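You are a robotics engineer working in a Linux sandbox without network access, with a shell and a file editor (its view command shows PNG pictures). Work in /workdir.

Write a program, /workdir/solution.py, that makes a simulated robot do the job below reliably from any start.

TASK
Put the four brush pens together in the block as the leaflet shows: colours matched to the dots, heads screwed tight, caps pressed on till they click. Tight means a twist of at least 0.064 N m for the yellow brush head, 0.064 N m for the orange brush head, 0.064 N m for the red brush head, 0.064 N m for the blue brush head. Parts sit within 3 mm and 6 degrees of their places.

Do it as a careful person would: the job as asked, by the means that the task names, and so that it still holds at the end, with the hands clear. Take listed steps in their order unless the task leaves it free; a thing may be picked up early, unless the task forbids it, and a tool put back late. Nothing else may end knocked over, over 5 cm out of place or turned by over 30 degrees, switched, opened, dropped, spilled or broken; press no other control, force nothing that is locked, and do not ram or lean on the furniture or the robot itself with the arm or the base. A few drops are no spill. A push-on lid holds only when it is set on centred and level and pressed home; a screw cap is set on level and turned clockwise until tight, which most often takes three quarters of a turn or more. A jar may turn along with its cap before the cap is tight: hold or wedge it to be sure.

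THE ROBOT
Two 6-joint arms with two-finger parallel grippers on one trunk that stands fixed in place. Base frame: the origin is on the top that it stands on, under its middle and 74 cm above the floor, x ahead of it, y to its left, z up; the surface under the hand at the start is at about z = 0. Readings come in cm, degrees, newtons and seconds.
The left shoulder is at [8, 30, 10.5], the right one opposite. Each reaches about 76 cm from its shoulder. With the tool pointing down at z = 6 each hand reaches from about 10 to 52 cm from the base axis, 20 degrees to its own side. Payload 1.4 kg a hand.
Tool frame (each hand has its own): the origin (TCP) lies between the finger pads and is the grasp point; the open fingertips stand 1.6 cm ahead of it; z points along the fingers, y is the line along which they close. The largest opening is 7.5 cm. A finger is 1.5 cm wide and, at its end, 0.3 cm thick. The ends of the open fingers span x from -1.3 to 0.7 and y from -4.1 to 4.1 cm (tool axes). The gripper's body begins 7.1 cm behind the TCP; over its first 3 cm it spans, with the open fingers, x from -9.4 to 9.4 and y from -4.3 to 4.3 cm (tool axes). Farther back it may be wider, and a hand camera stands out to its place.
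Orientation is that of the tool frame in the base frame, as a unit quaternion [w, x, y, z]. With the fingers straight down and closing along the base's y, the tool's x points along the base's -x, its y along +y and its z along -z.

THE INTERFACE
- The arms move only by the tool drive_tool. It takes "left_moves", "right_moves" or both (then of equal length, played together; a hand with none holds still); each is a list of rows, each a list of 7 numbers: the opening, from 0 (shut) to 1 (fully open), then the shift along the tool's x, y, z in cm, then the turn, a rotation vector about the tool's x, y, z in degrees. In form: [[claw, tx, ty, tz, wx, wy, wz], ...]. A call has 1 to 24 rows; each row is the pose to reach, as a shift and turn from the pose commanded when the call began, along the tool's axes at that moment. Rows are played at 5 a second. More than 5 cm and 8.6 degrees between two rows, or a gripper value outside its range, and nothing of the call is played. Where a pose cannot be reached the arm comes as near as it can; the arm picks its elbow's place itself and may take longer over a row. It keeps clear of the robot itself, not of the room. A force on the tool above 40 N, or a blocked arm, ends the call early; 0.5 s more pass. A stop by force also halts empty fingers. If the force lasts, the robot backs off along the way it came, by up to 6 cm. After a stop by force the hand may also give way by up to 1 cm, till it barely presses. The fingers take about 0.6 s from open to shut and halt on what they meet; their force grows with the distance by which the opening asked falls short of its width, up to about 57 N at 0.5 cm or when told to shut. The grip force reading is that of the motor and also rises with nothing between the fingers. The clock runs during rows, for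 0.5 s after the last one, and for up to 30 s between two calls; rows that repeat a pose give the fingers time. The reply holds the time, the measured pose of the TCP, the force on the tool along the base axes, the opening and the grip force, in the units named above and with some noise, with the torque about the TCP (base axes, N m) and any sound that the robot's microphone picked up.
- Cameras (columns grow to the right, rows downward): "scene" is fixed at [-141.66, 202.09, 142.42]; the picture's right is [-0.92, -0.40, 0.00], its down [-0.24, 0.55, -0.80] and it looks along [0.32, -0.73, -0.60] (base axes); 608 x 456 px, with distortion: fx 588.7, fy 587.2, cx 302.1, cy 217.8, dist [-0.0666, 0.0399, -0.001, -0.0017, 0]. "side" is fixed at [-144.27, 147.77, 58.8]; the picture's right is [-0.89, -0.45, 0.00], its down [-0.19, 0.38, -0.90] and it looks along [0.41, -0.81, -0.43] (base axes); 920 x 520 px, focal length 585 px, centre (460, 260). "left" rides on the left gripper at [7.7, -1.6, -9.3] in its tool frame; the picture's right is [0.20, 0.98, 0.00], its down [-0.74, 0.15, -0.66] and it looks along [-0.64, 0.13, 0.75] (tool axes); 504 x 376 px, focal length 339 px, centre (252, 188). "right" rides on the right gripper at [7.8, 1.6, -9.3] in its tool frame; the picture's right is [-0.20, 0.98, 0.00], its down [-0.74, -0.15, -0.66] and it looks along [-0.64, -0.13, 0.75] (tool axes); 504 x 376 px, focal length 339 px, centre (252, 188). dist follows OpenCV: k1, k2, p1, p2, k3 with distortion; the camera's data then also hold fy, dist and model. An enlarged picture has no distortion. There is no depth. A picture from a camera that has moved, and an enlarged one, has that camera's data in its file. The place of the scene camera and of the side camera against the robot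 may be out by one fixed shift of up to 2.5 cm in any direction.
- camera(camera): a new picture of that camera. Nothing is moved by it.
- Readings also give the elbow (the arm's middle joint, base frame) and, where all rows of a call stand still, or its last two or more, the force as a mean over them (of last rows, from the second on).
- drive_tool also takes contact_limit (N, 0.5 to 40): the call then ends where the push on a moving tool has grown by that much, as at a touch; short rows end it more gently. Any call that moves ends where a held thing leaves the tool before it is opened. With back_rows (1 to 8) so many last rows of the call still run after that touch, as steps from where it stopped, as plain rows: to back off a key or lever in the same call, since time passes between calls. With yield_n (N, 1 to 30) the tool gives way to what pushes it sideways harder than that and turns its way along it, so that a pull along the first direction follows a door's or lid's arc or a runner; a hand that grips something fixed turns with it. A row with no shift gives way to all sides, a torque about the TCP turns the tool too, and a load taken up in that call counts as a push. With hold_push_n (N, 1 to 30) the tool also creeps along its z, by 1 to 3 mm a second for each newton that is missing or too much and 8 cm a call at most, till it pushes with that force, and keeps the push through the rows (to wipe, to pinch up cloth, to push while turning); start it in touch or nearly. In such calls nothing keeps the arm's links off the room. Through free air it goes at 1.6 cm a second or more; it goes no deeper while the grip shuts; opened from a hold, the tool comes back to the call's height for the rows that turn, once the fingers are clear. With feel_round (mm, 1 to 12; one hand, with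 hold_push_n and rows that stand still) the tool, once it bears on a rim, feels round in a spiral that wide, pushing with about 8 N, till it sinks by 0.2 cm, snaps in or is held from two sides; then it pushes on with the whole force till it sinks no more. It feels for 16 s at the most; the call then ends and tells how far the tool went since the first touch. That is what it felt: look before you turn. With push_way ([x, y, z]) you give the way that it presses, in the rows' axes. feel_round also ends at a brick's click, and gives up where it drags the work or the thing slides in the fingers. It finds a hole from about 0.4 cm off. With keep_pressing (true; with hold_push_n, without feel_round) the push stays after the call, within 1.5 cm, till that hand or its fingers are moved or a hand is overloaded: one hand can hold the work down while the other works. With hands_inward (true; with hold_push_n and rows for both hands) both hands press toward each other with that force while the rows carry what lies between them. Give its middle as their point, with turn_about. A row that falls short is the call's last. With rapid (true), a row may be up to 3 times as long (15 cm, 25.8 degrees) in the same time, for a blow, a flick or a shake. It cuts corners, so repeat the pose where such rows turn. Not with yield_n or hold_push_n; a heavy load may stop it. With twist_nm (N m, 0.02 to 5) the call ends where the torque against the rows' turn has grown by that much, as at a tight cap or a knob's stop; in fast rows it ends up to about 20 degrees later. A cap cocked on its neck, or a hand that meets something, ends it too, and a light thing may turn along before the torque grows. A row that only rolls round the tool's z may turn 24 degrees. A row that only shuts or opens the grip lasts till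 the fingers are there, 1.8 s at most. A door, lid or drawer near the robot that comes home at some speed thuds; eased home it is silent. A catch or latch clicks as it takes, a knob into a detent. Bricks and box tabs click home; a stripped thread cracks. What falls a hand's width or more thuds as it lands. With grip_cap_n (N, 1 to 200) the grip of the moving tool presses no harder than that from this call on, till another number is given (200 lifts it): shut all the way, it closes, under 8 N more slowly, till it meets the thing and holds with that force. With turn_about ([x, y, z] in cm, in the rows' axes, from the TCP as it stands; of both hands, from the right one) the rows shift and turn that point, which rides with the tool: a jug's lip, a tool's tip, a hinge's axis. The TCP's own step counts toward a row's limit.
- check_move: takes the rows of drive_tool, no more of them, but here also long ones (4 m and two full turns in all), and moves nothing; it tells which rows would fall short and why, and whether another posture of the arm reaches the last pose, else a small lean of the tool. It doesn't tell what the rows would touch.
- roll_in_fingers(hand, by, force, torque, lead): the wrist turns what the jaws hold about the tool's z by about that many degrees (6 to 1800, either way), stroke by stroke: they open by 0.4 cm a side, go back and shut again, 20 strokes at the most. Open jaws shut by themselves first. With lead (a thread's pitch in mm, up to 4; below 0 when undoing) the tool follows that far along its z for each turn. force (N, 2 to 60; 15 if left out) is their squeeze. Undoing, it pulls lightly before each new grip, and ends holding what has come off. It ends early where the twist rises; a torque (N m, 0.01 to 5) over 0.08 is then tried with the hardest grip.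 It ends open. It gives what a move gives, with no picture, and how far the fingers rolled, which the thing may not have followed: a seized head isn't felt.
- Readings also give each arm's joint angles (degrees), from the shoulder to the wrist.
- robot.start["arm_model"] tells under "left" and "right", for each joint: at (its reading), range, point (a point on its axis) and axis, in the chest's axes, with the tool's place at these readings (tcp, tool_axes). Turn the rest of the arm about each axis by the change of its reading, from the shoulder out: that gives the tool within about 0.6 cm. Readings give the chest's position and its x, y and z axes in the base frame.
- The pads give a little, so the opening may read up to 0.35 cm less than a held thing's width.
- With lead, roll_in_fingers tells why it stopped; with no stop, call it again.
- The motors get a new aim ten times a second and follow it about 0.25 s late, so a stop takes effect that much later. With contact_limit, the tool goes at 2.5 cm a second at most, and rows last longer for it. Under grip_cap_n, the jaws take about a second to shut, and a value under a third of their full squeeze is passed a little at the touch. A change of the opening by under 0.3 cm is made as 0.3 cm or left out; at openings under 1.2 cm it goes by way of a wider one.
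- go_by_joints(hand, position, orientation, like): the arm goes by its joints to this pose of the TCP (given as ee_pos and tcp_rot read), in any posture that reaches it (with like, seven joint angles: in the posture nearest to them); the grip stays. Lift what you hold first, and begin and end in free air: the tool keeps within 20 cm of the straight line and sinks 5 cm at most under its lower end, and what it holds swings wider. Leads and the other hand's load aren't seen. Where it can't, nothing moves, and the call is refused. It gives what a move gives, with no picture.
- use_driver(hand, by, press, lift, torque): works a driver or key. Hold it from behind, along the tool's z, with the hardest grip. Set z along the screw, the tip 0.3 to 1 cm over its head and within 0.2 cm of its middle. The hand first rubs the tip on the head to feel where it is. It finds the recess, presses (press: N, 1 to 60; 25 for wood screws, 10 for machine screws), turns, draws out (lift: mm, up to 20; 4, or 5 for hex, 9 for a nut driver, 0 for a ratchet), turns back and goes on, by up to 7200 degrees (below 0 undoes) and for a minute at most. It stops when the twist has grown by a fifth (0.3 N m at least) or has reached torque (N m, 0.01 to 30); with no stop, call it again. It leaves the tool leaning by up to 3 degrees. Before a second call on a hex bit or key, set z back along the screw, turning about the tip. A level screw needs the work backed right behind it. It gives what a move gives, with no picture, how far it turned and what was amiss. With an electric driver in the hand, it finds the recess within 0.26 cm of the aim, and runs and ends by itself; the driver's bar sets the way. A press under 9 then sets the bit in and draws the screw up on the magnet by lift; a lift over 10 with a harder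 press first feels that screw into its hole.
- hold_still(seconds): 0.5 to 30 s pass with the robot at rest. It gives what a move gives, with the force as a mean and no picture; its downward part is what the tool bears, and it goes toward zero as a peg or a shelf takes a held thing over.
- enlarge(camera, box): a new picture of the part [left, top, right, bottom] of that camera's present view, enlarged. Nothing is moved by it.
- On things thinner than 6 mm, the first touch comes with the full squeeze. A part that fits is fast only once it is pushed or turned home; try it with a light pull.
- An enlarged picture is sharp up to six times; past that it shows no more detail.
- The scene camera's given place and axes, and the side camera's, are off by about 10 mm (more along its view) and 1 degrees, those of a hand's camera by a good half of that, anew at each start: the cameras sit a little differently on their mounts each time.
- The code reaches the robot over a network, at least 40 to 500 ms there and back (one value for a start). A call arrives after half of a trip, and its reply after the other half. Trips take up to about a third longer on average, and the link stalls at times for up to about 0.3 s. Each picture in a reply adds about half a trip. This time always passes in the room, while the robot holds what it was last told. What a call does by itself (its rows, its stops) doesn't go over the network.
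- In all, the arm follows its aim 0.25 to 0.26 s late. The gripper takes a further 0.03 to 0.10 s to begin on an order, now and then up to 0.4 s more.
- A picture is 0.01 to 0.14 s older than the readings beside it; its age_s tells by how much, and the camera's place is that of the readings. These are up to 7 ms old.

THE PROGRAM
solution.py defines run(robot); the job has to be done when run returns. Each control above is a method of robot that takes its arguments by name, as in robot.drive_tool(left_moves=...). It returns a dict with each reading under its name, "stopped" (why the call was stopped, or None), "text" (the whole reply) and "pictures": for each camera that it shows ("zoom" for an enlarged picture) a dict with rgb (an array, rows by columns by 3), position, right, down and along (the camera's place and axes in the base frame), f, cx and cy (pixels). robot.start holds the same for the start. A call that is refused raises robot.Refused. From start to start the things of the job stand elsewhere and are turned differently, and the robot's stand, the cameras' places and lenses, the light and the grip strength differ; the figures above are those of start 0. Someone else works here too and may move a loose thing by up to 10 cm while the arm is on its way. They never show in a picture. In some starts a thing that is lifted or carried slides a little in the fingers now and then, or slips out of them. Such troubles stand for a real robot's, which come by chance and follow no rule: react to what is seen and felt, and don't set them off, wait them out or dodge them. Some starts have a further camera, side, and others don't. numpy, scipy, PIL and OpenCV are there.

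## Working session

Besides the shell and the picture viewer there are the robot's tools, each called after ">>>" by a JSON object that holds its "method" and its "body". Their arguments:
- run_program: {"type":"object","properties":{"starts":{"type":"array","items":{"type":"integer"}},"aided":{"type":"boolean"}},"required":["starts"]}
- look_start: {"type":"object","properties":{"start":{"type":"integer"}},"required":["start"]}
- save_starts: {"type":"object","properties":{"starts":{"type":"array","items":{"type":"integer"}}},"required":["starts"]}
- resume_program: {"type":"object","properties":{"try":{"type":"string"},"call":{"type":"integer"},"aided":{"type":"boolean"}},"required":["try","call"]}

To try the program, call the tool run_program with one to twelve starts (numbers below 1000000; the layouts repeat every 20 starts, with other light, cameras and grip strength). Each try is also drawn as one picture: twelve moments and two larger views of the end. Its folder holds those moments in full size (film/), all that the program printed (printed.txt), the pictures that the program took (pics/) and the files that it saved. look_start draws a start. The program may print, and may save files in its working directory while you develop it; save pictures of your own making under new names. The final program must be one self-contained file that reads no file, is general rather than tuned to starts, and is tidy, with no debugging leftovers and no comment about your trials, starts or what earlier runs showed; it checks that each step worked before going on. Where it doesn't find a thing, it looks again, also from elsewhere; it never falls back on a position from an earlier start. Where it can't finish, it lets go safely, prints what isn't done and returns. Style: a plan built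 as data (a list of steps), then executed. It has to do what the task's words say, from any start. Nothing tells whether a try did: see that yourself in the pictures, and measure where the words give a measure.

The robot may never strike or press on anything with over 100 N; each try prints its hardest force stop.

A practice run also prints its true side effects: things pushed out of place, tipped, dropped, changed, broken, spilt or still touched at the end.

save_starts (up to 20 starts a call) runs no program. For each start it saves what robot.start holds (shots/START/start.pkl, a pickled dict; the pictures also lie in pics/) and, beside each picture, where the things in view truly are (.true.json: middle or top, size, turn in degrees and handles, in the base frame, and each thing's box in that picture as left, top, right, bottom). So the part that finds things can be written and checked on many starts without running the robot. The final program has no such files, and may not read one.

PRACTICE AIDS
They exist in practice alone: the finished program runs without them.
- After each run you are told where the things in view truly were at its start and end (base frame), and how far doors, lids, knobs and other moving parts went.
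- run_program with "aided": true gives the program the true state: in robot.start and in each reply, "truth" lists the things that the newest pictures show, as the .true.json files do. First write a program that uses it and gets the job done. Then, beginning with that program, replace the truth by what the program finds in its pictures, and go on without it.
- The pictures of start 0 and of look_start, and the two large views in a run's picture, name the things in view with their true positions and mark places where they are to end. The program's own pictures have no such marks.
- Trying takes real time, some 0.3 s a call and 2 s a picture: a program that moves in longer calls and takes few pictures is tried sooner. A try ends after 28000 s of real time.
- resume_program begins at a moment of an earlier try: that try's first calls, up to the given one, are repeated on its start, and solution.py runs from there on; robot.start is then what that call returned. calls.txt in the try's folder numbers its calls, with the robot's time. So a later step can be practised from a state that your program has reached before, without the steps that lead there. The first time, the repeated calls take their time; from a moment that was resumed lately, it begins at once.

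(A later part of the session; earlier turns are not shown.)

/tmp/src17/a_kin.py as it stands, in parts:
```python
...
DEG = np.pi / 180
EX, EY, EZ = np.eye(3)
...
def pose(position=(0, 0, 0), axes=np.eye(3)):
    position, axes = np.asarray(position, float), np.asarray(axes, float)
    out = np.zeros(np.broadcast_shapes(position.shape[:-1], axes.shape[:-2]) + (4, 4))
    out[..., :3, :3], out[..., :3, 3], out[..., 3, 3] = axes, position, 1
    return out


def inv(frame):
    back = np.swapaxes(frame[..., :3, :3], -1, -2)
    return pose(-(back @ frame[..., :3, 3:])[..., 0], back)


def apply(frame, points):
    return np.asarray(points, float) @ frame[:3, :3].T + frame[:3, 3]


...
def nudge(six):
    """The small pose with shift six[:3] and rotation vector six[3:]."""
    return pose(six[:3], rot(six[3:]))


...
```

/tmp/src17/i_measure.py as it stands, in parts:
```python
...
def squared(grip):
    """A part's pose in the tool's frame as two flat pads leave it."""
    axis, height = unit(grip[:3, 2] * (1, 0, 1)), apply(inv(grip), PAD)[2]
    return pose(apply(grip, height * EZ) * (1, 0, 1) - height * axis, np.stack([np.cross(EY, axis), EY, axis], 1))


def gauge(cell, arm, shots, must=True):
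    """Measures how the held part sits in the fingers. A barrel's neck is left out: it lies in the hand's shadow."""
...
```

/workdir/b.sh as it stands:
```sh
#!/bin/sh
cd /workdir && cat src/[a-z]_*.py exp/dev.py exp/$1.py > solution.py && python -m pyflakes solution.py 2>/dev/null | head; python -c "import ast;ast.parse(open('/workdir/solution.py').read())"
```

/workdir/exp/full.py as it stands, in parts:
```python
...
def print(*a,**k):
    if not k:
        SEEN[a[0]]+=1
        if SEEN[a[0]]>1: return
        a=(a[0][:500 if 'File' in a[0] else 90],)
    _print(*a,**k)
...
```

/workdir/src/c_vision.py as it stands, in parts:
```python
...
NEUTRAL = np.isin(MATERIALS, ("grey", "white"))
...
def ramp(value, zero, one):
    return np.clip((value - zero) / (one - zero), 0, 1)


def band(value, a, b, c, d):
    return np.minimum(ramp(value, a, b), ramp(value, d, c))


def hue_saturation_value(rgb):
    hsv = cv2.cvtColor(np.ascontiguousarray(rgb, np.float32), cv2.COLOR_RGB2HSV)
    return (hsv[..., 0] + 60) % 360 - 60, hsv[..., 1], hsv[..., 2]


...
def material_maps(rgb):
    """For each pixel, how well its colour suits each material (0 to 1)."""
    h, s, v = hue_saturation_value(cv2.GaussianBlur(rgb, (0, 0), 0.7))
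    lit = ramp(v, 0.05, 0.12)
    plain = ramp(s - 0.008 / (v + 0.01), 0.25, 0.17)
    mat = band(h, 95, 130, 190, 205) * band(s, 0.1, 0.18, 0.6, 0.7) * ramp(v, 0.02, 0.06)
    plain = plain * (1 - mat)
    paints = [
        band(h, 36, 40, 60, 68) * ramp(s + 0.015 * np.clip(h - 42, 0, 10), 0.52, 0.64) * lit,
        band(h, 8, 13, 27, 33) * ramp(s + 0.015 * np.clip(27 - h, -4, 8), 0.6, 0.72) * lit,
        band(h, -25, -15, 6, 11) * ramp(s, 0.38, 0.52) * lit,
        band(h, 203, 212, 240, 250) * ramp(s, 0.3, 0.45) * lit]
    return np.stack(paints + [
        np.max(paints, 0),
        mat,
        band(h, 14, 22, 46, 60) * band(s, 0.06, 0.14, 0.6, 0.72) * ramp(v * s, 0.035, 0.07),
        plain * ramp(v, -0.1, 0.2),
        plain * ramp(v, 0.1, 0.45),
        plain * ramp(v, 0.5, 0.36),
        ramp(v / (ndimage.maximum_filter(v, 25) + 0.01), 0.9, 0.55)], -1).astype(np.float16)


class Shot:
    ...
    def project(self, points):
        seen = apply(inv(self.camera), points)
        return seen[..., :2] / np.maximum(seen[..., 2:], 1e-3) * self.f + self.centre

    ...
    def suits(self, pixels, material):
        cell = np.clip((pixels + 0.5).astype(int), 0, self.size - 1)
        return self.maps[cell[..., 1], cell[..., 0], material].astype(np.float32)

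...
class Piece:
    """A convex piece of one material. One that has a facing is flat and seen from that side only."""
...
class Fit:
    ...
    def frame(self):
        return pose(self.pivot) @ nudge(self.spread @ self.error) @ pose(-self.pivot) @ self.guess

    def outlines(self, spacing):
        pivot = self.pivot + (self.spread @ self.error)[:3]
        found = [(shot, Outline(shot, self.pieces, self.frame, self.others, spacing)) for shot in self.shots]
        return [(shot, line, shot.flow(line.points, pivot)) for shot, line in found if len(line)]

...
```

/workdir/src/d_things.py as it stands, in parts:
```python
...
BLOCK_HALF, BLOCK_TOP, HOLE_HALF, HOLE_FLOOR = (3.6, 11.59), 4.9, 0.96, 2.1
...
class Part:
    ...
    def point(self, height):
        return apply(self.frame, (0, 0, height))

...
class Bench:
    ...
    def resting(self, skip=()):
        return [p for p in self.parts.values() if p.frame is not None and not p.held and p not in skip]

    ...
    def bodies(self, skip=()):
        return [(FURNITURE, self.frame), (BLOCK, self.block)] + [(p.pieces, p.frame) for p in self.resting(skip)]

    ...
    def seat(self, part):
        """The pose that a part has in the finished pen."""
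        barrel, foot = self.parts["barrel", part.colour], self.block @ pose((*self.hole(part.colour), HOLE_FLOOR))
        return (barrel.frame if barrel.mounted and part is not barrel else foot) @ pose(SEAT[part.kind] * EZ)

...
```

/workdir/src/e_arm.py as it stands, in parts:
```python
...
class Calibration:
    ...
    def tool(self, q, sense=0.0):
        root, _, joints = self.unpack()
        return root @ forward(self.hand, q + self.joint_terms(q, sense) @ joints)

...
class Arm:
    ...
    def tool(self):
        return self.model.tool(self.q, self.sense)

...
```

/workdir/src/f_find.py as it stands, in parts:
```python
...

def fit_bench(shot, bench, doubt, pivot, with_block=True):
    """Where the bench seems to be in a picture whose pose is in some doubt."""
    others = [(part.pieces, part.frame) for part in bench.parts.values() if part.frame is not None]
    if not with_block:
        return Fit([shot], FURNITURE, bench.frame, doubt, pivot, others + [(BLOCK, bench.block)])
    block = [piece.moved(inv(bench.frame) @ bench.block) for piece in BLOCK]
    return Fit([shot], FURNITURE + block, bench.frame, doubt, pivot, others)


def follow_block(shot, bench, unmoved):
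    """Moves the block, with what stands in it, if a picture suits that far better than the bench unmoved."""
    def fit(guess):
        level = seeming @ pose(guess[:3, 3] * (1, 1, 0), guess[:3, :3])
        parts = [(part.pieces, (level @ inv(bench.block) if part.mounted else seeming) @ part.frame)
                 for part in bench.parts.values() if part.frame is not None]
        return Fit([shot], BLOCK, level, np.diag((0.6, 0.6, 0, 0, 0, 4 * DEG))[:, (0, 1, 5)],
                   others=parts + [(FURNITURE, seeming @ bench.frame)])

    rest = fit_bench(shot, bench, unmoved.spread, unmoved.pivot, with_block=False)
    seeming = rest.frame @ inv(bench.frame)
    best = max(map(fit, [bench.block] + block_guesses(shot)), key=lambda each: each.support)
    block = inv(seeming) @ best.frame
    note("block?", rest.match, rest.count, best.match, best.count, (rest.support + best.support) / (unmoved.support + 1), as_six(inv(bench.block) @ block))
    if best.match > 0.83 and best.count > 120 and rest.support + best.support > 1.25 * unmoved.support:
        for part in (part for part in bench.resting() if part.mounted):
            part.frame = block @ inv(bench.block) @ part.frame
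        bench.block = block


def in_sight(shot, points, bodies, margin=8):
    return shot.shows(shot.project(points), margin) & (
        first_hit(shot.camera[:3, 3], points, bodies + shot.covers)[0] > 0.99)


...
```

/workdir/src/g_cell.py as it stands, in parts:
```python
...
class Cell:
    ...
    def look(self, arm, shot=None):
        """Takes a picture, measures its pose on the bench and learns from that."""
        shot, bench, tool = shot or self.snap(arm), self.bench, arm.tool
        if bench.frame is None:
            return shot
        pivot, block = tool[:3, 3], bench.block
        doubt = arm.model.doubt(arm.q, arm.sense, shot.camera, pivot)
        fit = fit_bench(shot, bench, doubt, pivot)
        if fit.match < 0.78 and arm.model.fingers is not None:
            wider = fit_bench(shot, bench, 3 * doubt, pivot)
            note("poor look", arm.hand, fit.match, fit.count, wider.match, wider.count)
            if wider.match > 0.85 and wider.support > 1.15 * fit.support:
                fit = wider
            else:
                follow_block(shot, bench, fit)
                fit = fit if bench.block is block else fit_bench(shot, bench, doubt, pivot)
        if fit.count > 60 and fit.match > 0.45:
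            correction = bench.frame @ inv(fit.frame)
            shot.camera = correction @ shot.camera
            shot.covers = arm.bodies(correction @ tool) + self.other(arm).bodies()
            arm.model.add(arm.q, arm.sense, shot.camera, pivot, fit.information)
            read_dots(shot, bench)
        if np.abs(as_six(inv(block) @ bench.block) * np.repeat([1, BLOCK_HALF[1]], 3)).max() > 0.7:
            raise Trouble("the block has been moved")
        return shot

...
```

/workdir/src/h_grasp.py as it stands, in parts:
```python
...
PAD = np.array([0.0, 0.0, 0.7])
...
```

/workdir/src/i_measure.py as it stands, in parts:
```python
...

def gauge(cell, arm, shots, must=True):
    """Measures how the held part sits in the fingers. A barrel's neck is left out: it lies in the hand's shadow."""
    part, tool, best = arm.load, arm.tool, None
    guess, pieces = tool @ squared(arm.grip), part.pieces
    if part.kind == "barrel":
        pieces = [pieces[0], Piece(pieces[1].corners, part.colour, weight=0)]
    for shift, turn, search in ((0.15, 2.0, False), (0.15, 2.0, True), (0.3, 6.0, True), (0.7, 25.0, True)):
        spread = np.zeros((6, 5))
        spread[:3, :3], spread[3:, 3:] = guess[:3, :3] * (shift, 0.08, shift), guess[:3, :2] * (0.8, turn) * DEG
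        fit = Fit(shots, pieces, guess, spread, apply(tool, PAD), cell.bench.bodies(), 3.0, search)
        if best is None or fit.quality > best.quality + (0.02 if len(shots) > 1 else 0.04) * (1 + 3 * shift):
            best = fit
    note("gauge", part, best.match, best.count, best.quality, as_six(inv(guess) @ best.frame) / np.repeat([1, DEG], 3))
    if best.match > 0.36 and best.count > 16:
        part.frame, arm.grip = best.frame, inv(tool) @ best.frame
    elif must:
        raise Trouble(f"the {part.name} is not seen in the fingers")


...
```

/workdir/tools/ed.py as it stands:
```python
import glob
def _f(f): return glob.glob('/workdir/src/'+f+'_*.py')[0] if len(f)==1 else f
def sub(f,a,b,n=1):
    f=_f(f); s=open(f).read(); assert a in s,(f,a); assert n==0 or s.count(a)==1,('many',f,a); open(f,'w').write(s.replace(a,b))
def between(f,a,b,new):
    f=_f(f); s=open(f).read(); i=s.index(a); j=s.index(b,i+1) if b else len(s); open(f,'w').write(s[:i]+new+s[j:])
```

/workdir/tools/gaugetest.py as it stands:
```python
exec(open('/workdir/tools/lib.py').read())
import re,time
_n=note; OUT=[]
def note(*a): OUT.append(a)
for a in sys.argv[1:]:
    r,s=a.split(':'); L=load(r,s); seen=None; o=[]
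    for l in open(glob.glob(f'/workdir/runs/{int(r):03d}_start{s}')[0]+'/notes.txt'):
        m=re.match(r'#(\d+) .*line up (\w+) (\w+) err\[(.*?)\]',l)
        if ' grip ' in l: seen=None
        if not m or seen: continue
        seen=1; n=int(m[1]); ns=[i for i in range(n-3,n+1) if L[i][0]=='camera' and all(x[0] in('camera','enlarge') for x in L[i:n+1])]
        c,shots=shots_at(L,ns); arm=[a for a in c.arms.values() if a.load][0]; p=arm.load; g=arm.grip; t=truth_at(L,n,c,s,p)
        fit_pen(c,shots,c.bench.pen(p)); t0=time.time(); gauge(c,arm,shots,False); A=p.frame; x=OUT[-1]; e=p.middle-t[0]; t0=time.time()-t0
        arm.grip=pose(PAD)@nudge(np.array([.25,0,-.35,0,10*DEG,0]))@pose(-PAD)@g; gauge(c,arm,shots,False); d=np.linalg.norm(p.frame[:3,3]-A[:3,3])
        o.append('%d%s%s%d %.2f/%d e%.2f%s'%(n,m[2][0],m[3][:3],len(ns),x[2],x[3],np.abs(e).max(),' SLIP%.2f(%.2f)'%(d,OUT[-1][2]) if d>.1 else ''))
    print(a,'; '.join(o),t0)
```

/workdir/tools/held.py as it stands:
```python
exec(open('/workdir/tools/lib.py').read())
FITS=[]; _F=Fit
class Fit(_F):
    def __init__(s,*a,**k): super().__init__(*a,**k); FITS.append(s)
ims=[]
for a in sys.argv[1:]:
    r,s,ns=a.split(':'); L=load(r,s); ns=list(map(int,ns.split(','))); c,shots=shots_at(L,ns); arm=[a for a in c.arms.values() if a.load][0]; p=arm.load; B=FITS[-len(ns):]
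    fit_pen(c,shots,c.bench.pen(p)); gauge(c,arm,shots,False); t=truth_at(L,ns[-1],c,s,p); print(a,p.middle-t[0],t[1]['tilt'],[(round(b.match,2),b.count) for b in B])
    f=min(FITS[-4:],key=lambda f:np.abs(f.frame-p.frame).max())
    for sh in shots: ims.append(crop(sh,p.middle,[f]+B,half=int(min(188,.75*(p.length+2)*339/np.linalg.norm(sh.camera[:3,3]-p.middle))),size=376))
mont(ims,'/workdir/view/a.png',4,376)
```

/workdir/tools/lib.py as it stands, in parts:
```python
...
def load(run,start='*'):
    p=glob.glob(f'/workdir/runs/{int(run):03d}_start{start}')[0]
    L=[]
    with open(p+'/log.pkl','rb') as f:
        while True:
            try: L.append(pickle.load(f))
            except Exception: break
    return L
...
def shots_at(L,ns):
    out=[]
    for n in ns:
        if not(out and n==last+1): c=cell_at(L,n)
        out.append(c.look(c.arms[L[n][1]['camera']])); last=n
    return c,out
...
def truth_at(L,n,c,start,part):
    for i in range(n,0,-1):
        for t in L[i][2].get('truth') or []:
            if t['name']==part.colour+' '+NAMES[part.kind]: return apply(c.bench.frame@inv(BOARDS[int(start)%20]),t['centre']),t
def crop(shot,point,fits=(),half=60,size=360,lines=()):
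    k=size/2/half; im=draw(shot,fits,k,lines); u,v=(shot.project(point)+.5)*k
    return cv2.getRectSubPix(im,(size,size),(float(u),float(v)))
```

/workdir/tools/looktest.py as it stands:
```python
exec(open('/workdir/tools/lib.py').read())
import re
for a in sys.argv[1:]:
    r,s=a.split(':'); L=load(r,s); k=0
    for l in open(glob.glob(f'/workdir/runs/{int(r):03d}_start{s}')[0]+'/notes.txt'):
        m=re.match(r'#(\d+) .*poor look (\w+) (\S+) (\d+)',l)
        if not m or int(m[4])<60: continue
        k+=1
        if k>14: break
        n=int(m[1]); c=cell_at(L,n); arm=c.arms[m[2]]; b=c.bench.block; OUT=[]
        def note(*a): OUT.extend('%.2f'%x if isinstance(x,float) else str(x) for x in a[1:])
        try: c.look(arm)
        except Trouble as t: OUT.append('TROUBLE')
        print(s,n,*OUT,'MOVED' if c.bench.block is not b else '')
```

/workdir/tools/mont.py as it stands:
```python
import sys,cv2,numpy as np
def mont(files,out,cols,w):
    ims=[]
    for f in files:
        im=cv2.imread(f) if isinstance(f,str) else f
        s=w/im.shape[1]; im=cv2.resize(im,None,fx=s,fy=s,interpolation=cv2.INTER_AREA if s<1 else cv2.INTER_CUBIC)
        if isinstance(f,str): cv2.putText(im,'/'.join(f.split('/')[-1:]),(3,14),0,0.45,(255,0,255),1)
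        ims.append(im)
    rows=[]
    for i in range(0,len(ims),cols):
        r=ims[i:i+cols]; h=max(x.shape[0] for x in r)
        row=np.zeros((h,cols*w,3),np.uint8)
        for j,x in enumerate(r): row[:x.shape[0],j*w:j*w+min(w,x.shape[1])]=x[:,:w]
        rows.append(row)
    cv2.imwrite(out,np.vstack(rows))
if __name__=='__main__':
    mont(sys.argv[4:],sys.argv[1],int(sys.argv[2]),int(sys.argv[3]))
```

```bash
cd /workdir && cat > /tmp/p.py <<'EOF'
import sys; sys.path.insert(0,'/workdir/tools')
from ed import *
sub('f','''def follow_block(shot, bench, unmoved):
    """Moves the block, with what stands in it, if a picture suits that far better than the bench unmoved."""''','''def follow_block(shot, bench, doubt, pivot, support):
    """Moves the block, with what stands in it, if a picture gives that more than some support. True if it did."""''')
sub('f','unmoved.spread, unmoved.pivot,','doubt, pivot,')
sub('f','(unmoved.support + 1)','(support + 1)')
between('f','    if best.match > 0.83 and','def in_sight(','''    if best.match < 0.83 or best.count < 100 or rest.support + best.support < support:
        return False
    for part in (part for part in bench.resting() if part.mounted):
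        part.frame = block @ inv(bench.block) @ part.frame
    bench.block = block
    return True


''')
between('g','            if wider.match > 0.85','        if fit.count > 60 and fit.match > 0.45:','''            if follow_block(shot, bench, doubt, pivot, max(1.25 * fit.support, 1.12 * wider.support)):
                fit = fit_bench(shot, bench, doubt, pivot)
            elif wider.match > 0.7 and wider.support > 1.4 * fit.support:
                fit = wider
''')
EOF
python /tmp/p.py && ./b.sh full && python tools/looktest.py 17:39 17:23 && cat > /tmp/t.py <<'EOF'
exec(open('/workdir/tools/lib.py').read())
L=load(17,28)
for n in (150,171,186,216,239,779):
    c,(s,)=shots_at(L,[n]); P=apply(c.bench.block,[(x,y,BLOCK_TOP) for x in(-3,2.5) for y in(-5.6,0,5.6)]); p=s.project(P); p=p[in_sight(s,P,c.bench.bodies())].astype(int)
    h,sa,v=hue_saturation_value(s.rgb); print(n,s.gain,[(s.rgb[y,x],int(h[y,x]),round(float(sa[y,x]),2)) for x,y in p[:3]])
EOF
python /tmp/t.py
```

```text
39 610 left 0.41 83 0.76 159 0.80 88 0.82 80 0.91 [ 0.21 -0.07 -0.   -0.   -0.   -0.  ] 
39 1050 left 0.65 170 0.68 179 0.65 170 0.00 0 0.80 [ 0.  0. -0.  0.  0.  0.] 
23 185 left 0.74 204 0.73 200 0.92 130 0.94 84 0.81 [-0.07 -0.02 -0.   -0.   -0.    0.  ] 
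23 871 left 0.72 247 0.80 268 0.95 141 0.99 207 1.20 [ 0.23  0.04  0.   -0.    0.   -0.03] MOVED
23 881 right 0.68 230 0.77 259 0.99 130 0.87 202 1.18 [ 0.26  0.1   0.   -0.    0.   -0.03] MOVED
23 895 left 0.75 147 0.81 164 0.90 111 0.92 77 1.12 [ 0.28  0.09 -0.    0.   -0.   -0.03] 
23 911 left 0.74 137 0.83 164 0.91 115 0.94 65 1.09 [ 0.28  0.12 -0.    0.   -0.   -0.03] 
23 921 right 0.74 267 0.71 254 0.95 250 0.91 99 1.02 [ 0.24  0.02 -0.   -0.    0.   -0.03] 
23 1007 left 0.74 117 0.79 121 0.85 96 0.88 42 0.93 [ 0.26  0.02  0.    0.   -0.   -0.03] 
23 1124 left 0.71 178 0.89 222 0.96 88 0.98 156 1.24 [ 0.27  0.02  0.   -0.    0.   -0.03] MOVED
23 1187 left 0.70 177 0.78 194 0.96 110 0.99 141 1.19 [ 0.25  0.03  0.   -0.   -0.   -0.03] MOVED
23 1194 right 0.69 150 0.80 172 0.97 90 0.92 120 1.22 [ 0.16 -0.    0.    0.    0.   -0.03] MOVED
23 1198 right 0.51 150 0.72 205 0.98 90 0.99 192 1.40 [ 0.27 -0.02 -0.   -0.    0.   -0.03] MOVED
23 1253 left 0.73 236 0.80 254 0.88 70 0.96 235 1.10 [ 0.24  0.06  0.    0.   -0.   -0.03] MOVED
poor look left 0.68 222 0.68 222
block? 0.83 129 0.55 92 0.81 [-0.06 -0.02 -0.   -0.   -0.    0.  ]
150 [0.94 1.03 1.03] [(array([0.94, 0.86, 0.7 ], dtype=float32), 41, 0.26), (array([0.93, 0.87, 0.7 ], dtype=float32), 44, 0.25), (array([0.93, 1.02, 0.89], dtype=float32), 101, 0.13)]
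poor look left 0.63 181 0.64 182
block? 0.84 131 0.38 50 0.82 [-0.06 -0.03 -0.   -0.    0.    0.  ]
171 [0.94 1.03 1.03] [(array([0.93, 0.9 , 0.73], dtype=float32), 50, 0.22), (array([0.94, 1.03, 0.93], dtype=float32), 113, 0.1)]
poor look left 0.52 137 0.52 137
block? 0.63 116 0.04 3 0.70 [-0.83 -0.09 -0.   -0.   -0.    0.08]
186 [0.94 1.03 1.03] [(array([0.93, 0.89, 0.71], dtype=float32), 47, 0.24), (array([0.94, 0.93, 0.74], dtype=float32), 56, 0.21)]
poor look left 0.50 132 0.50 133
block? 0.62 114 0.02 1 0.67 [-1.07 -0.12 -0.   -0.   -0.    0.09]
216 [0.94 1.03 1.03] [(array([0.94, 0.92, 0.75], dtype=float32), 55, 0.21), (array([0.93, 0.96, 0.77], dtype=float32), 67, 0.2)]
poor look left 0.44 113 0.46 115
block? 0.61 112 0.13 7 0.76 [-0.65 -0.09 -0.   -0.   -0.    0.08]
239 [0.94 1.03 1.03] [(array([0.93, 0.91, 0.72], dtype=float32), 54, 0.22)]
poor look left 0.59 209 0.59 208
block? 0.94 193 0.43 37 0.81 [ 27.14 -11.21   0.     0.    -0.     0.01]
779 [0.94 1.03 1.03] [(array([0.93, 1.02, 0.86], dtype=float32), 93, 0.16), (array([0.94, 1.02, 0.99], dtype=float32), 154, 0.08), (array([0.93, 1.03, 0.89], dtype=float32), 100, 0.13)]
```

```bash
cd /workdir && cat > /tmp/p.py <<'EOF'
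import sys; sys.path.insert(0,'/workdir/tools')
from ed import *
sub('c','''    mat = band(h, 95, 130, 190, 205) * band(s, 0.1, 0.18, 0.6, 0.7) * ramp(v, 0.02, 0.06)
''','''    glaring = ramp(v, 0.84, 0.92) * ramp(s, 0.38, 0.3)
    mat = band(h, 95, 130, 190, 205) * band(s, 0.1, 0.18, 0.6, 0.7) * ramp(v, 0.02, 0.06) * (1 - glaring)
''')
sub('c','band(h, 36, 40, 60, 68)','band(h, 36, 40, 66, 74)')
sub('c','        band(h, 14, 22, 46, 60) * band(s, 0.06, 0.14, 0.6, 0.72) * ramp(v * s, 0.035, 0.07),','        np.maximum(band(h, 14, 22, 46, 60) * band(s, 0.06, 0.14, 0.6, 0.72) * ramp(v * s, 0.035, 0.07), glaring),')
EOF
python /tmp/p.py && ./b.sh full && python tools/looktest.py 17:28 && python tools/held.py 17:22:281,282 17:22:343,344 17:22:74,75 17:22:176,177
```

```text
28 150 
28 171 
28 186 
28 216 
28 224 
28 239 
28 597 
28 630 
28 779 
28 797 
28 1062 
gauge yellow barrel 0.78 140 0.46 [ 0.47  0.21  0.    0.86 -1.75  0.  ]
17:22:281,282 [ 0.26  0.11 -0.07] 1 [(0.8, 206), (0.96, 275)]
poor look left 0.66 170 0.66 170
block? 0.50 89 0.99 75 0.78 [-0.02  0.03 -0.    0.    0.    0.  ]
gauge yellow barrel 0.78 143 0.46 [-0.14  0.25 -0.14  1.08  1.01  0.  ]
17:22:343,344 [ 0.24  0.09 -0.05] 1 [(0.99, 75), (0.95, 275)]
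gauge blue barrel 0.73 135 0.38 [ 0.14  0.15 -0.09  0.46  0.03 -0.  ]
17:22:74,75 [0.11 0.03 0.  ] 1 [(0.99, 302), (0.9, 274)]
gauge orange barrel 0.80 146 0.44 [ 0.14  0.11  0.13  0.37 -0.2   0.  ]
17:22:176,177 [-0.02  0.05  0.08] 1 [(0.91, 274), (0.93, 298)]
```

View /workdir/view/a.png

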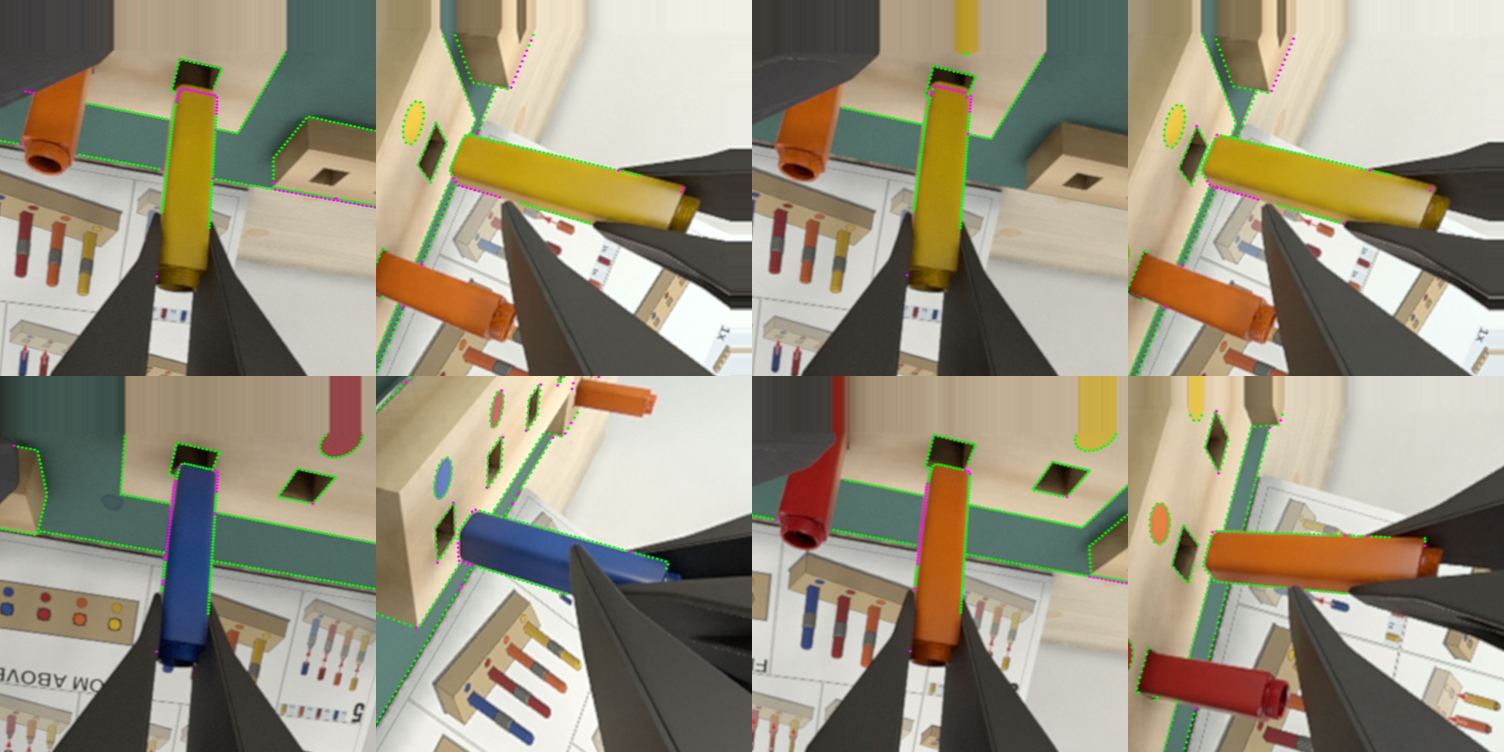

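```bash
cd /workdir && cat > /tmp/t.py <<'EOF'
exec(open('/workdir/tools/lib.py').read())
FITS=[]; _F=Fit
class Fit(_F):
    def __init__(s,*a,**k): super().__init__(*a,**k); FITS.append(s)
ims=[]
L=load(17,22)
for ns in ((281,282),(74,75),(176,177)):
    c,shots=shots_at(L,ns); arm=[a for a in c.arms.values() if a.load][0]; p=arm.load; B=FITS[-len(ns):]
    g=arm.tool@squared(arm.grip)
    gauge(c,arm,shots,False); t=truth_at(L,ns[-1],c,22,p)
    for f in FITS[-4:]: print(round(f.quality,3),apply(f.frame,4.3*EZ)-t[0],f.frame[:3,3]-c.bench.seat(p)[:3,3],f.error)
    f=min(FITS[-4:],key=lambda f:np.abs(f.frame-p.frame).max())
    for sh in shots: ims.append(crop(sh,p.point(2),[f]+B,half=55,size=480))
mont(ims[::2]+ims[1::2],'/workdir/view/a.png',3,480)
EOF
python /tmp/t.py
```

```text
gauge yellow barrel 0.78 140 0.46 [ 0.47  0.21  0.    0.86 -1.75  0.  ]
0.408 [0.04 0.05 0.02] [-0.12  0.    4.12] [ 1.04  1.04  0.62 -0.17  0.39]
0.415 [0.03 0.05 0.02] [-0.11  0.    4.12] [ 0.96  1.    0.61 -0.15  0.33]
0.459 [ 0.26  0.11 -0.07] [0.29 0.13 4.03] [ 0.86  1.39 -0.    1.07 -0.29]
0.442 [ 0.21  0.1  -0.  ] [-0.14  0.01  4.11] [ 0.61  2.04  0.09 -0.98  0.13]
gauge blue barrel 0.73 135 0.38 [ 0.14  0.15 -0.09  0.46  0.03 -0.  ]
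0.38 [0.11 0.03 0.  ] [0.03 0.18 3.7 ] [ 0.97  1.17 -0.58  0.57  0.02]
0.388 [ 0.13  0.05 -0.01] [0.05 0.2  3.69] [ 1.05  1.28 -0.68  0.79 -0.02]
0.414 [ 0.15  0.07 -0.05] [0.09 0.23 3.65] [ 0.6   1.57 -0.48  0.82 -0.02]
0.397 [ 0.15  0.06 -0.03] [0.06 0.21 3.67] [ 0.26  1.59 -0.17  0.57  0.  ]
gauge orange barrel 0.80 146 0.44 [ 0.14  0.11  0.13  0.37 -0.2   0.  ]
0.438 [-0.02  0.05  0.08] [0.06 0.01 4.18] [ 0.76  0.85  0.89  0.46 -0.1 ]
0.426 [-0.    0.05  0.08] [0.1  0.02 4.18] [ 0.81  0.9   0.86  0.57 -0.22]
0.427 [0.05 0.07 0.07] [0.1  0.03 4.17] [0.67 1.31 0.41 0.28 0.03]
0.43 [0.05 0.07 0.07] [0.07 0.02 4.17] [0.32 1.36 0.17 0.12 0.03]
```

View /workdir/view/a.png

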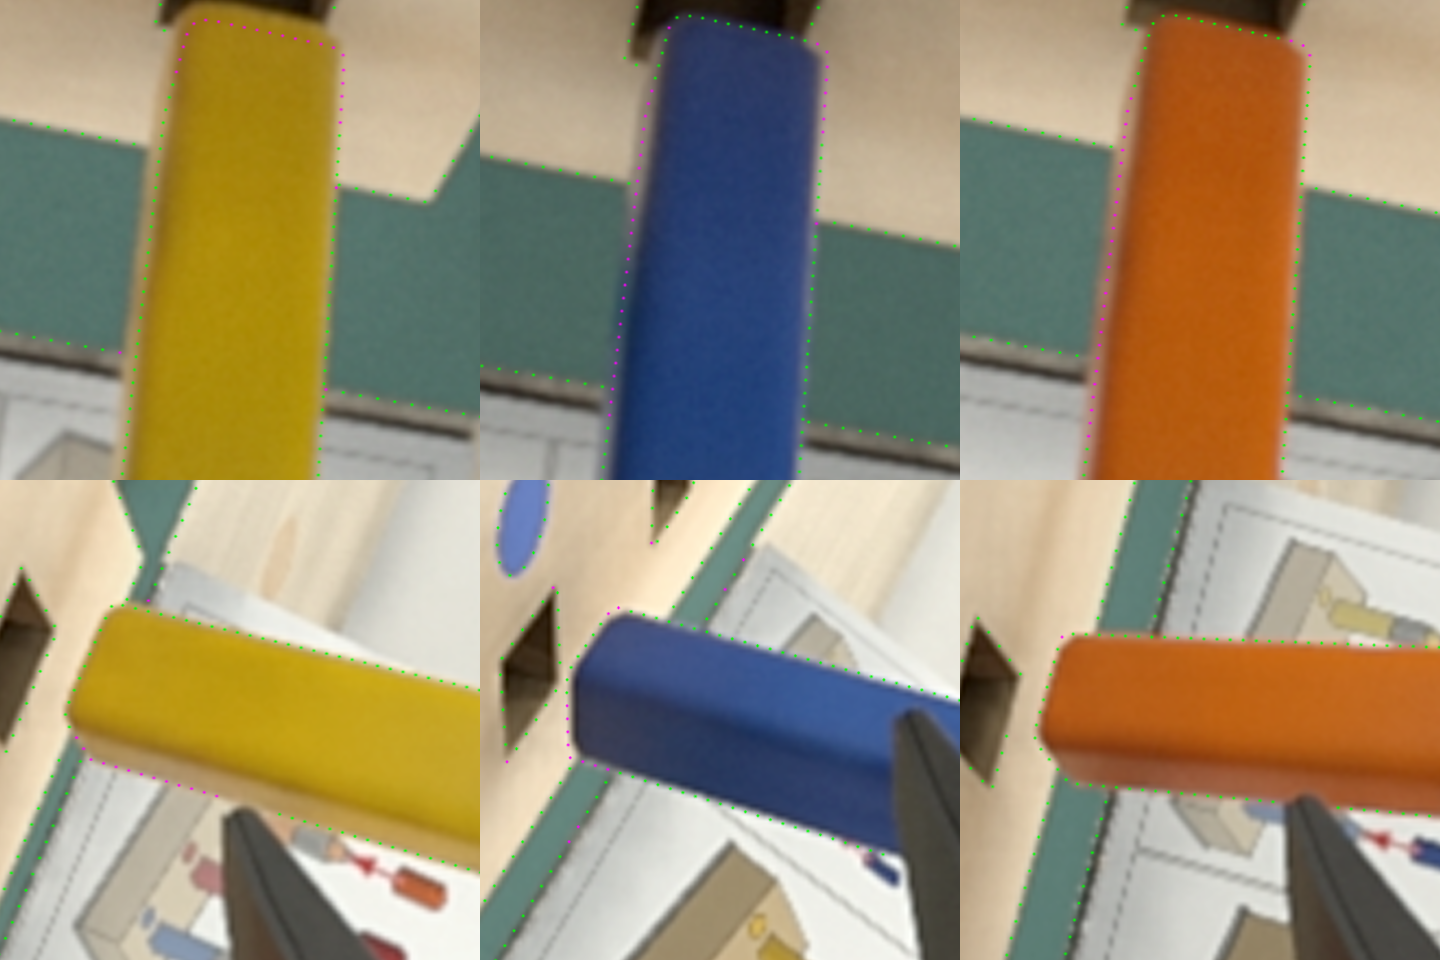

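```bash
cd /workdir && cat > /tmp/t.py <<'EOF'
exec(open('/workdir/tools/lib.py').read())
import re
def note(*a): pass
def spill(fit):
    return np.mean(np.concatenate([s.suits(l.pixels+2.5*l.normals,l.material)*~NEUTRAL[l.material] for s,l,_ in fit.outlines(3.0)]))
def sq(z0,z1): return [(a * x, b * y, z) for z in (z0,z1) for a in (1, -1) for b in (1, -1) for x, y in ((0.855, 0.66), (0.8, 0.8), (0.66, 0.855))]
def fits(cell,arm,shots,pieces):
    tool=arm.tool; guess=tool@squared(arm.grip); out=[]
    for shift, turn, search in ((0.15, 2.0, False), (0.15, 2.0, True), (0.3, 6.0, True), (0.7, 25.0, True)):
        spread = np.zeros((6, 5))
        spread[:3, :3], spread[3:, 3:] = guess[:3, :3] * (shift, 0.08, shift), guess[:3, :2] * (0.8, turn) * DEG
        out.append((shift,Fit(shots, pieces, guess, spread, apply(tool, PAD), cell.bench.bodies(), 3.0, search)))
    return out
def choose(F,k):
    best=None
    for shift,f in F:
        q=f.quality-k*spill(f)
        if best is None or q>best[0]+.02*(1+3*shift): best=(q,f)
    return best[1]
R=[]
for s in sys.argv[1:]:
    L=load(17,s); k=0
    for l in open(f'/workdir/runs/017_start{s}/notes.txt'):
        m=re.match(r'#(\d+) .*line up (\w+) barrel err',l)
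        if ' grip ' in l: k=0
        if not m or k>1: continue
        k+=1
        n=int(m[1]); ns=[i for i in range(n-3,n+1) if L[i][0]=='camera' and all(x[0] in('camera','enlarge') for x in L[i:n+1])]
        c,shots=shots_at(L,ns); arm=[a for a in c.arms.values() if a.load][0]; p=arm.load; t=truth_at(L,n,c,s,p)
        neck=Piece(p.pieces[1].corners,p.colour,weight=0)
        A=fits(c,arm,shots,[p.pieces[0],neck]); B=fits(c,arm,shots,[Piece(sq(0,.5),p.colour,weight=2.5),Piece(sq(.5,8),p.colour,weight=.5),neck])
        o=[apply(f.frame,4.3*EZ)-t[0] for f in (choose(A,0),choose(A,1),choose(A,2),choose(B,0),choose(B,2))]
        R.append(o); print(s,n,m[2],np.linalg.norm(np.array(o)[:,:2],axis=1))
R=np.array(R); print(np.sqrt((R**2).mean(0))*10)
EOF
(OMP_NUM_THREADS=1 python /tmp/t.py 22 23 24 28 29 > /tmp/o1 &) ; OMP_NUM_THREADS=1 python /tmp/t.py 31 32 35 36 39 > /tmp/o2; sleep 20; awk '{m=0; for(i=4;i<=NF;i++){x=$i; gsub(/[][]/,"",x); if(x+0>m)m=x+0} if(m>0.13||NF<6)print}' /tmp/o1 /tmp/o2; wc -l /tmp/o1 /tmp/o2
```

```text
22 208 orange [0.14 0.14 0.14 0.03 0.03]
22 282 yellow [0.28 0.07 0.23 0.07 0.07]
22 313 yellow [0.23 0.15 0.15 0.2  0.22]
[[0.89 0.48 0.81]
 [0.7  0.41 0.8 ]
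 [0.79 0.44 0.8 ]
 [0.67 0.4  0.95]
 [0.69 0.4  0.95]]
31 123 red [0.18 0.18 0.18 0.18 0.18]
[[0.53 0.32 1.3 ]
 [0.53 0.32 0.76]
 [0.53 0.32 0.76]
 [0.52 0.32 1.16]
 [0.52 0.32 0.81]]
  35 /tmp/o1
  31 /tmp/o2
  66 total
```

```bash
cd /workdir && cat > /tmp/p.py <<'EOF'
import sys; sys.path.insert(0,'/workdir/tools')
from ed import *
sub('i','''def gauge(cell''','''def spill(fit):
    """The share of a fitted outline that has its own paint just outside it."""
    paint = [shot.suits(line.pixels + 2.5 * line.normals, line.material) * ~NEUTRAL[line.material]
             for shot, line, _ in fit.outlines(3.0)]
    return np.concatenate(paint).mean() if paint else 0.0


def gauge(cell''')
sub('i','part, tool, best = arm.load, arm.tool, None','part, tool, best, best_worth = arm.load, arm.tool, None, -np.inf')
sub('i','''        if best is None or fit.quality > best.quality + (0.02 if len(shots) > 1 else 0.04) * (1 + 3 * shift):
            best = fit
''','''        worth = fit.quality - spill(fit)
        if worth > best_worth + (0.02 if len(shots) > 1 else 0.04) * (1 + 3 * shift):
            best, best_worth = fit, worth
''')
EOF
python /tmp/p.py && ./b.sh full && (OMP_NUM_THREADS=1 python tools/gaugetest.py 17:22 17:23 17:39 > /tmp/o1 &); time OMP_NUM_THREADS=1 python tools/plantest.py 0 4 8 12 16 | tail -20; cat /tmp/o1
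```

```text
0 early red cap l6>l8 l9 l9 l9 l9 | r9 r9 r9 r9 | l6 r4 l6>r6 l8 | r3 r9 l8 r9 | 3
4 l9 l9 l9 l9 | l9 r9 r9 r9 | l9 l5 l9 l9 | r7 r9 r9 Rr5 | 4
8 l9 l9 l9 l9 | r9 r9 r9 r9 | Rl4>r9 l5 r4 l7 |(25,6) r9 r9 r5 | 5
12 l9 l9 l9 l9 | r9 r9 r9 r9 | l4 l3 l3>r8 r5 | r5 r6>r8 r9 | 4
16 early red cap Rl2>l7 l9 l9 l9 l9 | r9 r9 r9 r9 | l8 l8 l6 l5 | r9 r6 l8 r9 | 5
real	0m21.489s
user	0m20.947s
sys	0m0.303s
```

```bash
cd /workdir && sleep 45; cat /tmp/o1
```

```text
(no output)
```

```bash
cd /workdir && OMP_NUM_THREADS=1 python tools/gaugetest.py 17:22 17:23 17:39; cat /tmp/o1
```

```text
17:22 75bbar2 0.73/135 e0.11; 142rbar2 0.64/115 e0.16 SLIP1.30(0.60); 177obar2 0.80/146 e0.08 SLIP0.19(0.87); 282ybar2 0.77/142 e0.05; 423ycar2 0.80/189 e0.09; 495ocar2 0.75/197 e0.06; 586rcar2 0.78/198 e0.10; 655bcar2 0.79/208 e0.02; 736bhea2 0.74/140 e0.07; 865rhea2 0.73/122 e0.09 SLIP0.13(0.62); 995ohea2 0.58/90 e0.15; 1119yhea2 0.49/66 e0.14; 1259ycap2 0.83/81 e0.19; 1329ocap2 0.66/67 e0.11; 1398rcap2 0.73/76 e0.09; 1468bcap2 0.65/79 e0.11 SLIP0.15(0.65) 0.5080938339233398
17:23 62bbar2 0.81/159 e0.11; 98rbar2 0.88/164 e0.09; 143obar2 0.97/196 e0.10; 177ybar2 0.93/148 e0.10; 215ycar2 0.89/214 e0.06; 284ocar2 0.85/218 e0.04; 358rcar2 0.82/211 e0.03; 430bcar2 0.84/224 e0.01; 500bhea2 0.89/186 e0.02; 642rhea2 0.76/133 e0.09; 770ohea2 0.82/160 e0.04; 895yhea2 0.72/139 e0.18 SLIP0.18(0.64); 1030ycap2 0.56/48 e0.04 SLIP0.32(0.68); 1147ocap2 0.89/93 e0.08; 1211rcap2 0.67/73 e0.21 SLIP0.12(0.71); 1275bcap2 0.85/83 e0.14 0.5019330978393555
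17:39 101bbar2 0.75/143 e0.12; 143rbar2 0.83/149 e0.05; 216obar2 0.80/135 e0.12; 259ybar2 0.92/153 e0.04; 303ycar2 0.84/206 e0.08; 407ocar2 0.76/172 e0.07; 476rcar2 0.81/216 e0.10; 551bcar2 0.86/189 e0.05; 657bhea2 0.61/98 e0.07; 791rhea2 0.79/128 e0.04; 915ohea2 0.69/128 e0.10 SLIP0.24(0.60); 1067yhea2 0.72/131 e0.11; 1202ycap2 0.70/67 e0.10 SLIP0.12(0.63); 1289ocap2 0.91/85 e0.09; 1360rcap2 0.82/78 e0.04; 1430bcap2 0.88/79 e0.07 0.513181209564209
17:22 75bbar2 0.73/135 e0.11; 142rbar2 0.64/115 e0.16 SLIP1.30(0.60); 177obar2 0.80/146 e0.08 SLIP0.19(0.87); 282ybar2 0.77/142 e0.05; 423ycar2 0.80/189 e0.09; 495ocar2 0.75/197 e0.06; 586rcar2 0.78/198 e0.10; 655bcar2 0.79/208 e0.02; 736bhea2 0.74/140 e0.07; 865rhea2 0.73/122 e0.09 SLIP0.13(0.62); 995ohea2 0.58/90 e0.15; 1119yhea2 0.49/66 e0.14; 1259ycap2 0.83/81 e0.19; 1329ocap2 0.66/67 e0.11; 1398rcap2 0.73/76 e0.09; 1468bcap2 0.65/79 e0.11 SLIP0.15(0.65) 0.5380160808563232
17:23 62bbar2 0.81/159 e0.11; 98rbar2 0.88/164 e0.09; 143obar2 0.97/196 e0.10; 177ybar2 0.93/148 e0.10; 215ycar2 0.89/214 e0.06; 284ocar2 0.85/218 e0.04; 358rcar2 0.82/211 e0.03; 430bcar2 0.84/224 e0.01; 500bhea2 0.89/186 e0.02; 642rhea2 0.76/133 e0.09; 770ohea2 0.82/160 e0.04; 895yhea2 0.72/139 e0.18 SLIP0.18(0.64); 1030ycap2 0.56/48 e0.04 SLIP0.32(0.68); 1147ocap2 0.89/93 e0.08; 1211rcap2 0.67/73 e0.21 SLIP0.12(0.71); 1275bcap2 0.85/83 e0.14 0.5094201564788818
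17:39 101bbar2 0.75/143 e0.12; 143rbar2 0.83/149 e0.05; 216obar2 0.80/135 e0.12; 259ybar2 0.92/153 e0.04; 303ycar2 0.84/206 e0.08; 407ocar2 0.76/172 e0.07; 476rcar2 0.81/216 e0.10; 551bcar2 0.86/189 e0.05; 657bhea2 0.61/98 e0.07; 791rhea2 0.79/128 e0.04; 915ohea2 0.69/128 e0.10 SLIP0.24(0.60); 1067yhea2 0.72/131 e0.11; 1202ycap2 0.70/67 e0.10 SLIP0.12(0.63); 1289ocap2 0.91/85 e0.09; 1360rcap2 0.82/78 e0.04; 1430bcap2 0.88/79 e0.07 0.4904787540435791
```

```bash
cd /workdir && cat > /tmp/t.py <<'EOF'
exec(open('/workdir/tools/lib.py').read())
FITS=[]; _F=Fit
class Fit(_F):
    def __init__(s,*a,**k): super().__init__(*a,**k); FITS.append(s)
ims=[]
L=load(17,22)
for ns in ((141,142),):
    c,shots=shots_at(L,ns); arm=[a for a in c.arms.values() if a.load][0]; p=arm.load; B=FITS[-len(ns):]; g=arm.grip
    for G in (g,pose(PAD)@nudge(np.array([.25,0,-.35,0,10*DEG,0]))@pose(-PAD)@g):
        arm.grip=G
        gauge(c,arm,shots,False); t=truth_at(L,ns[-1],c,22,p)
        for f in FITS[-4:]: print(round(f.quality,3),round(spill(f),3),apply(f.frame,4.3*EZ)-t[0],f.frame[:3,3]-c.bench.seat(p)[:3,3],f.error)
        f=min(FITS[-4:],key=lambda f:np.abs(f.frame-p.frame).max())
        for sh in shots: ims.append(crop(sh,p.point(4),[f]+B,half=110,size=380))
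mont(ims,'/workdir/view/a.png',4,380)
EOF
python /tmp/t.py
```

```text
gauge red barrel 0.64 115 0.35 [ 0.01 -0.03  0.15 -0.43  0.26  0.  ]
0.349 0.012 [-0.08  0.02  0.16] [-0.1  -0.    4.36] [ 0.3   0.31  0.99 -0.54  0.13]
0.298 0.008 [-0.05  0.03  0.16] [-0.03  0.01  4.36] [ 0.29  0.41  0.97 -0.43 -0.17]
0.254 0.1 [0.32 0.13 0.01] [0.86 0.24 4.24] [ 0.33  0.78  0.01  2.   -1.19]
0.265 0.101 [0.33 0.14 0.02] [0.87 0.24 4.26] [ 0.15  0.85  0.02  1.99 -0.29]
gauge red barrel 0.60 108 0.26 [  2.7    0.25  -0.56   1.53 -16.64  -0.  ]
0.157 0.102 [-0.65  0.09  0.15] [-1.4   0.14  4.42] [ 2.13  0.63 -0.42  0.05 -0.01]
0.168 0.097 [-0.4   0.12  0.17] [-1.05  0.15  4.42] [ 3.38  1.16  0.12 -0.13 -0.63]
0.245 0.089 [0.29 0.12 0.  ] [0.79 0.21 4.23] [ 1.71  0.68  0.1   1.8  -2.77]
0.257 0.02 [ 0.36  0.13 -0.71] [0.86 0.23 3.52] [ 1.02  0.85 -0.95  1.92 -0.67]
```

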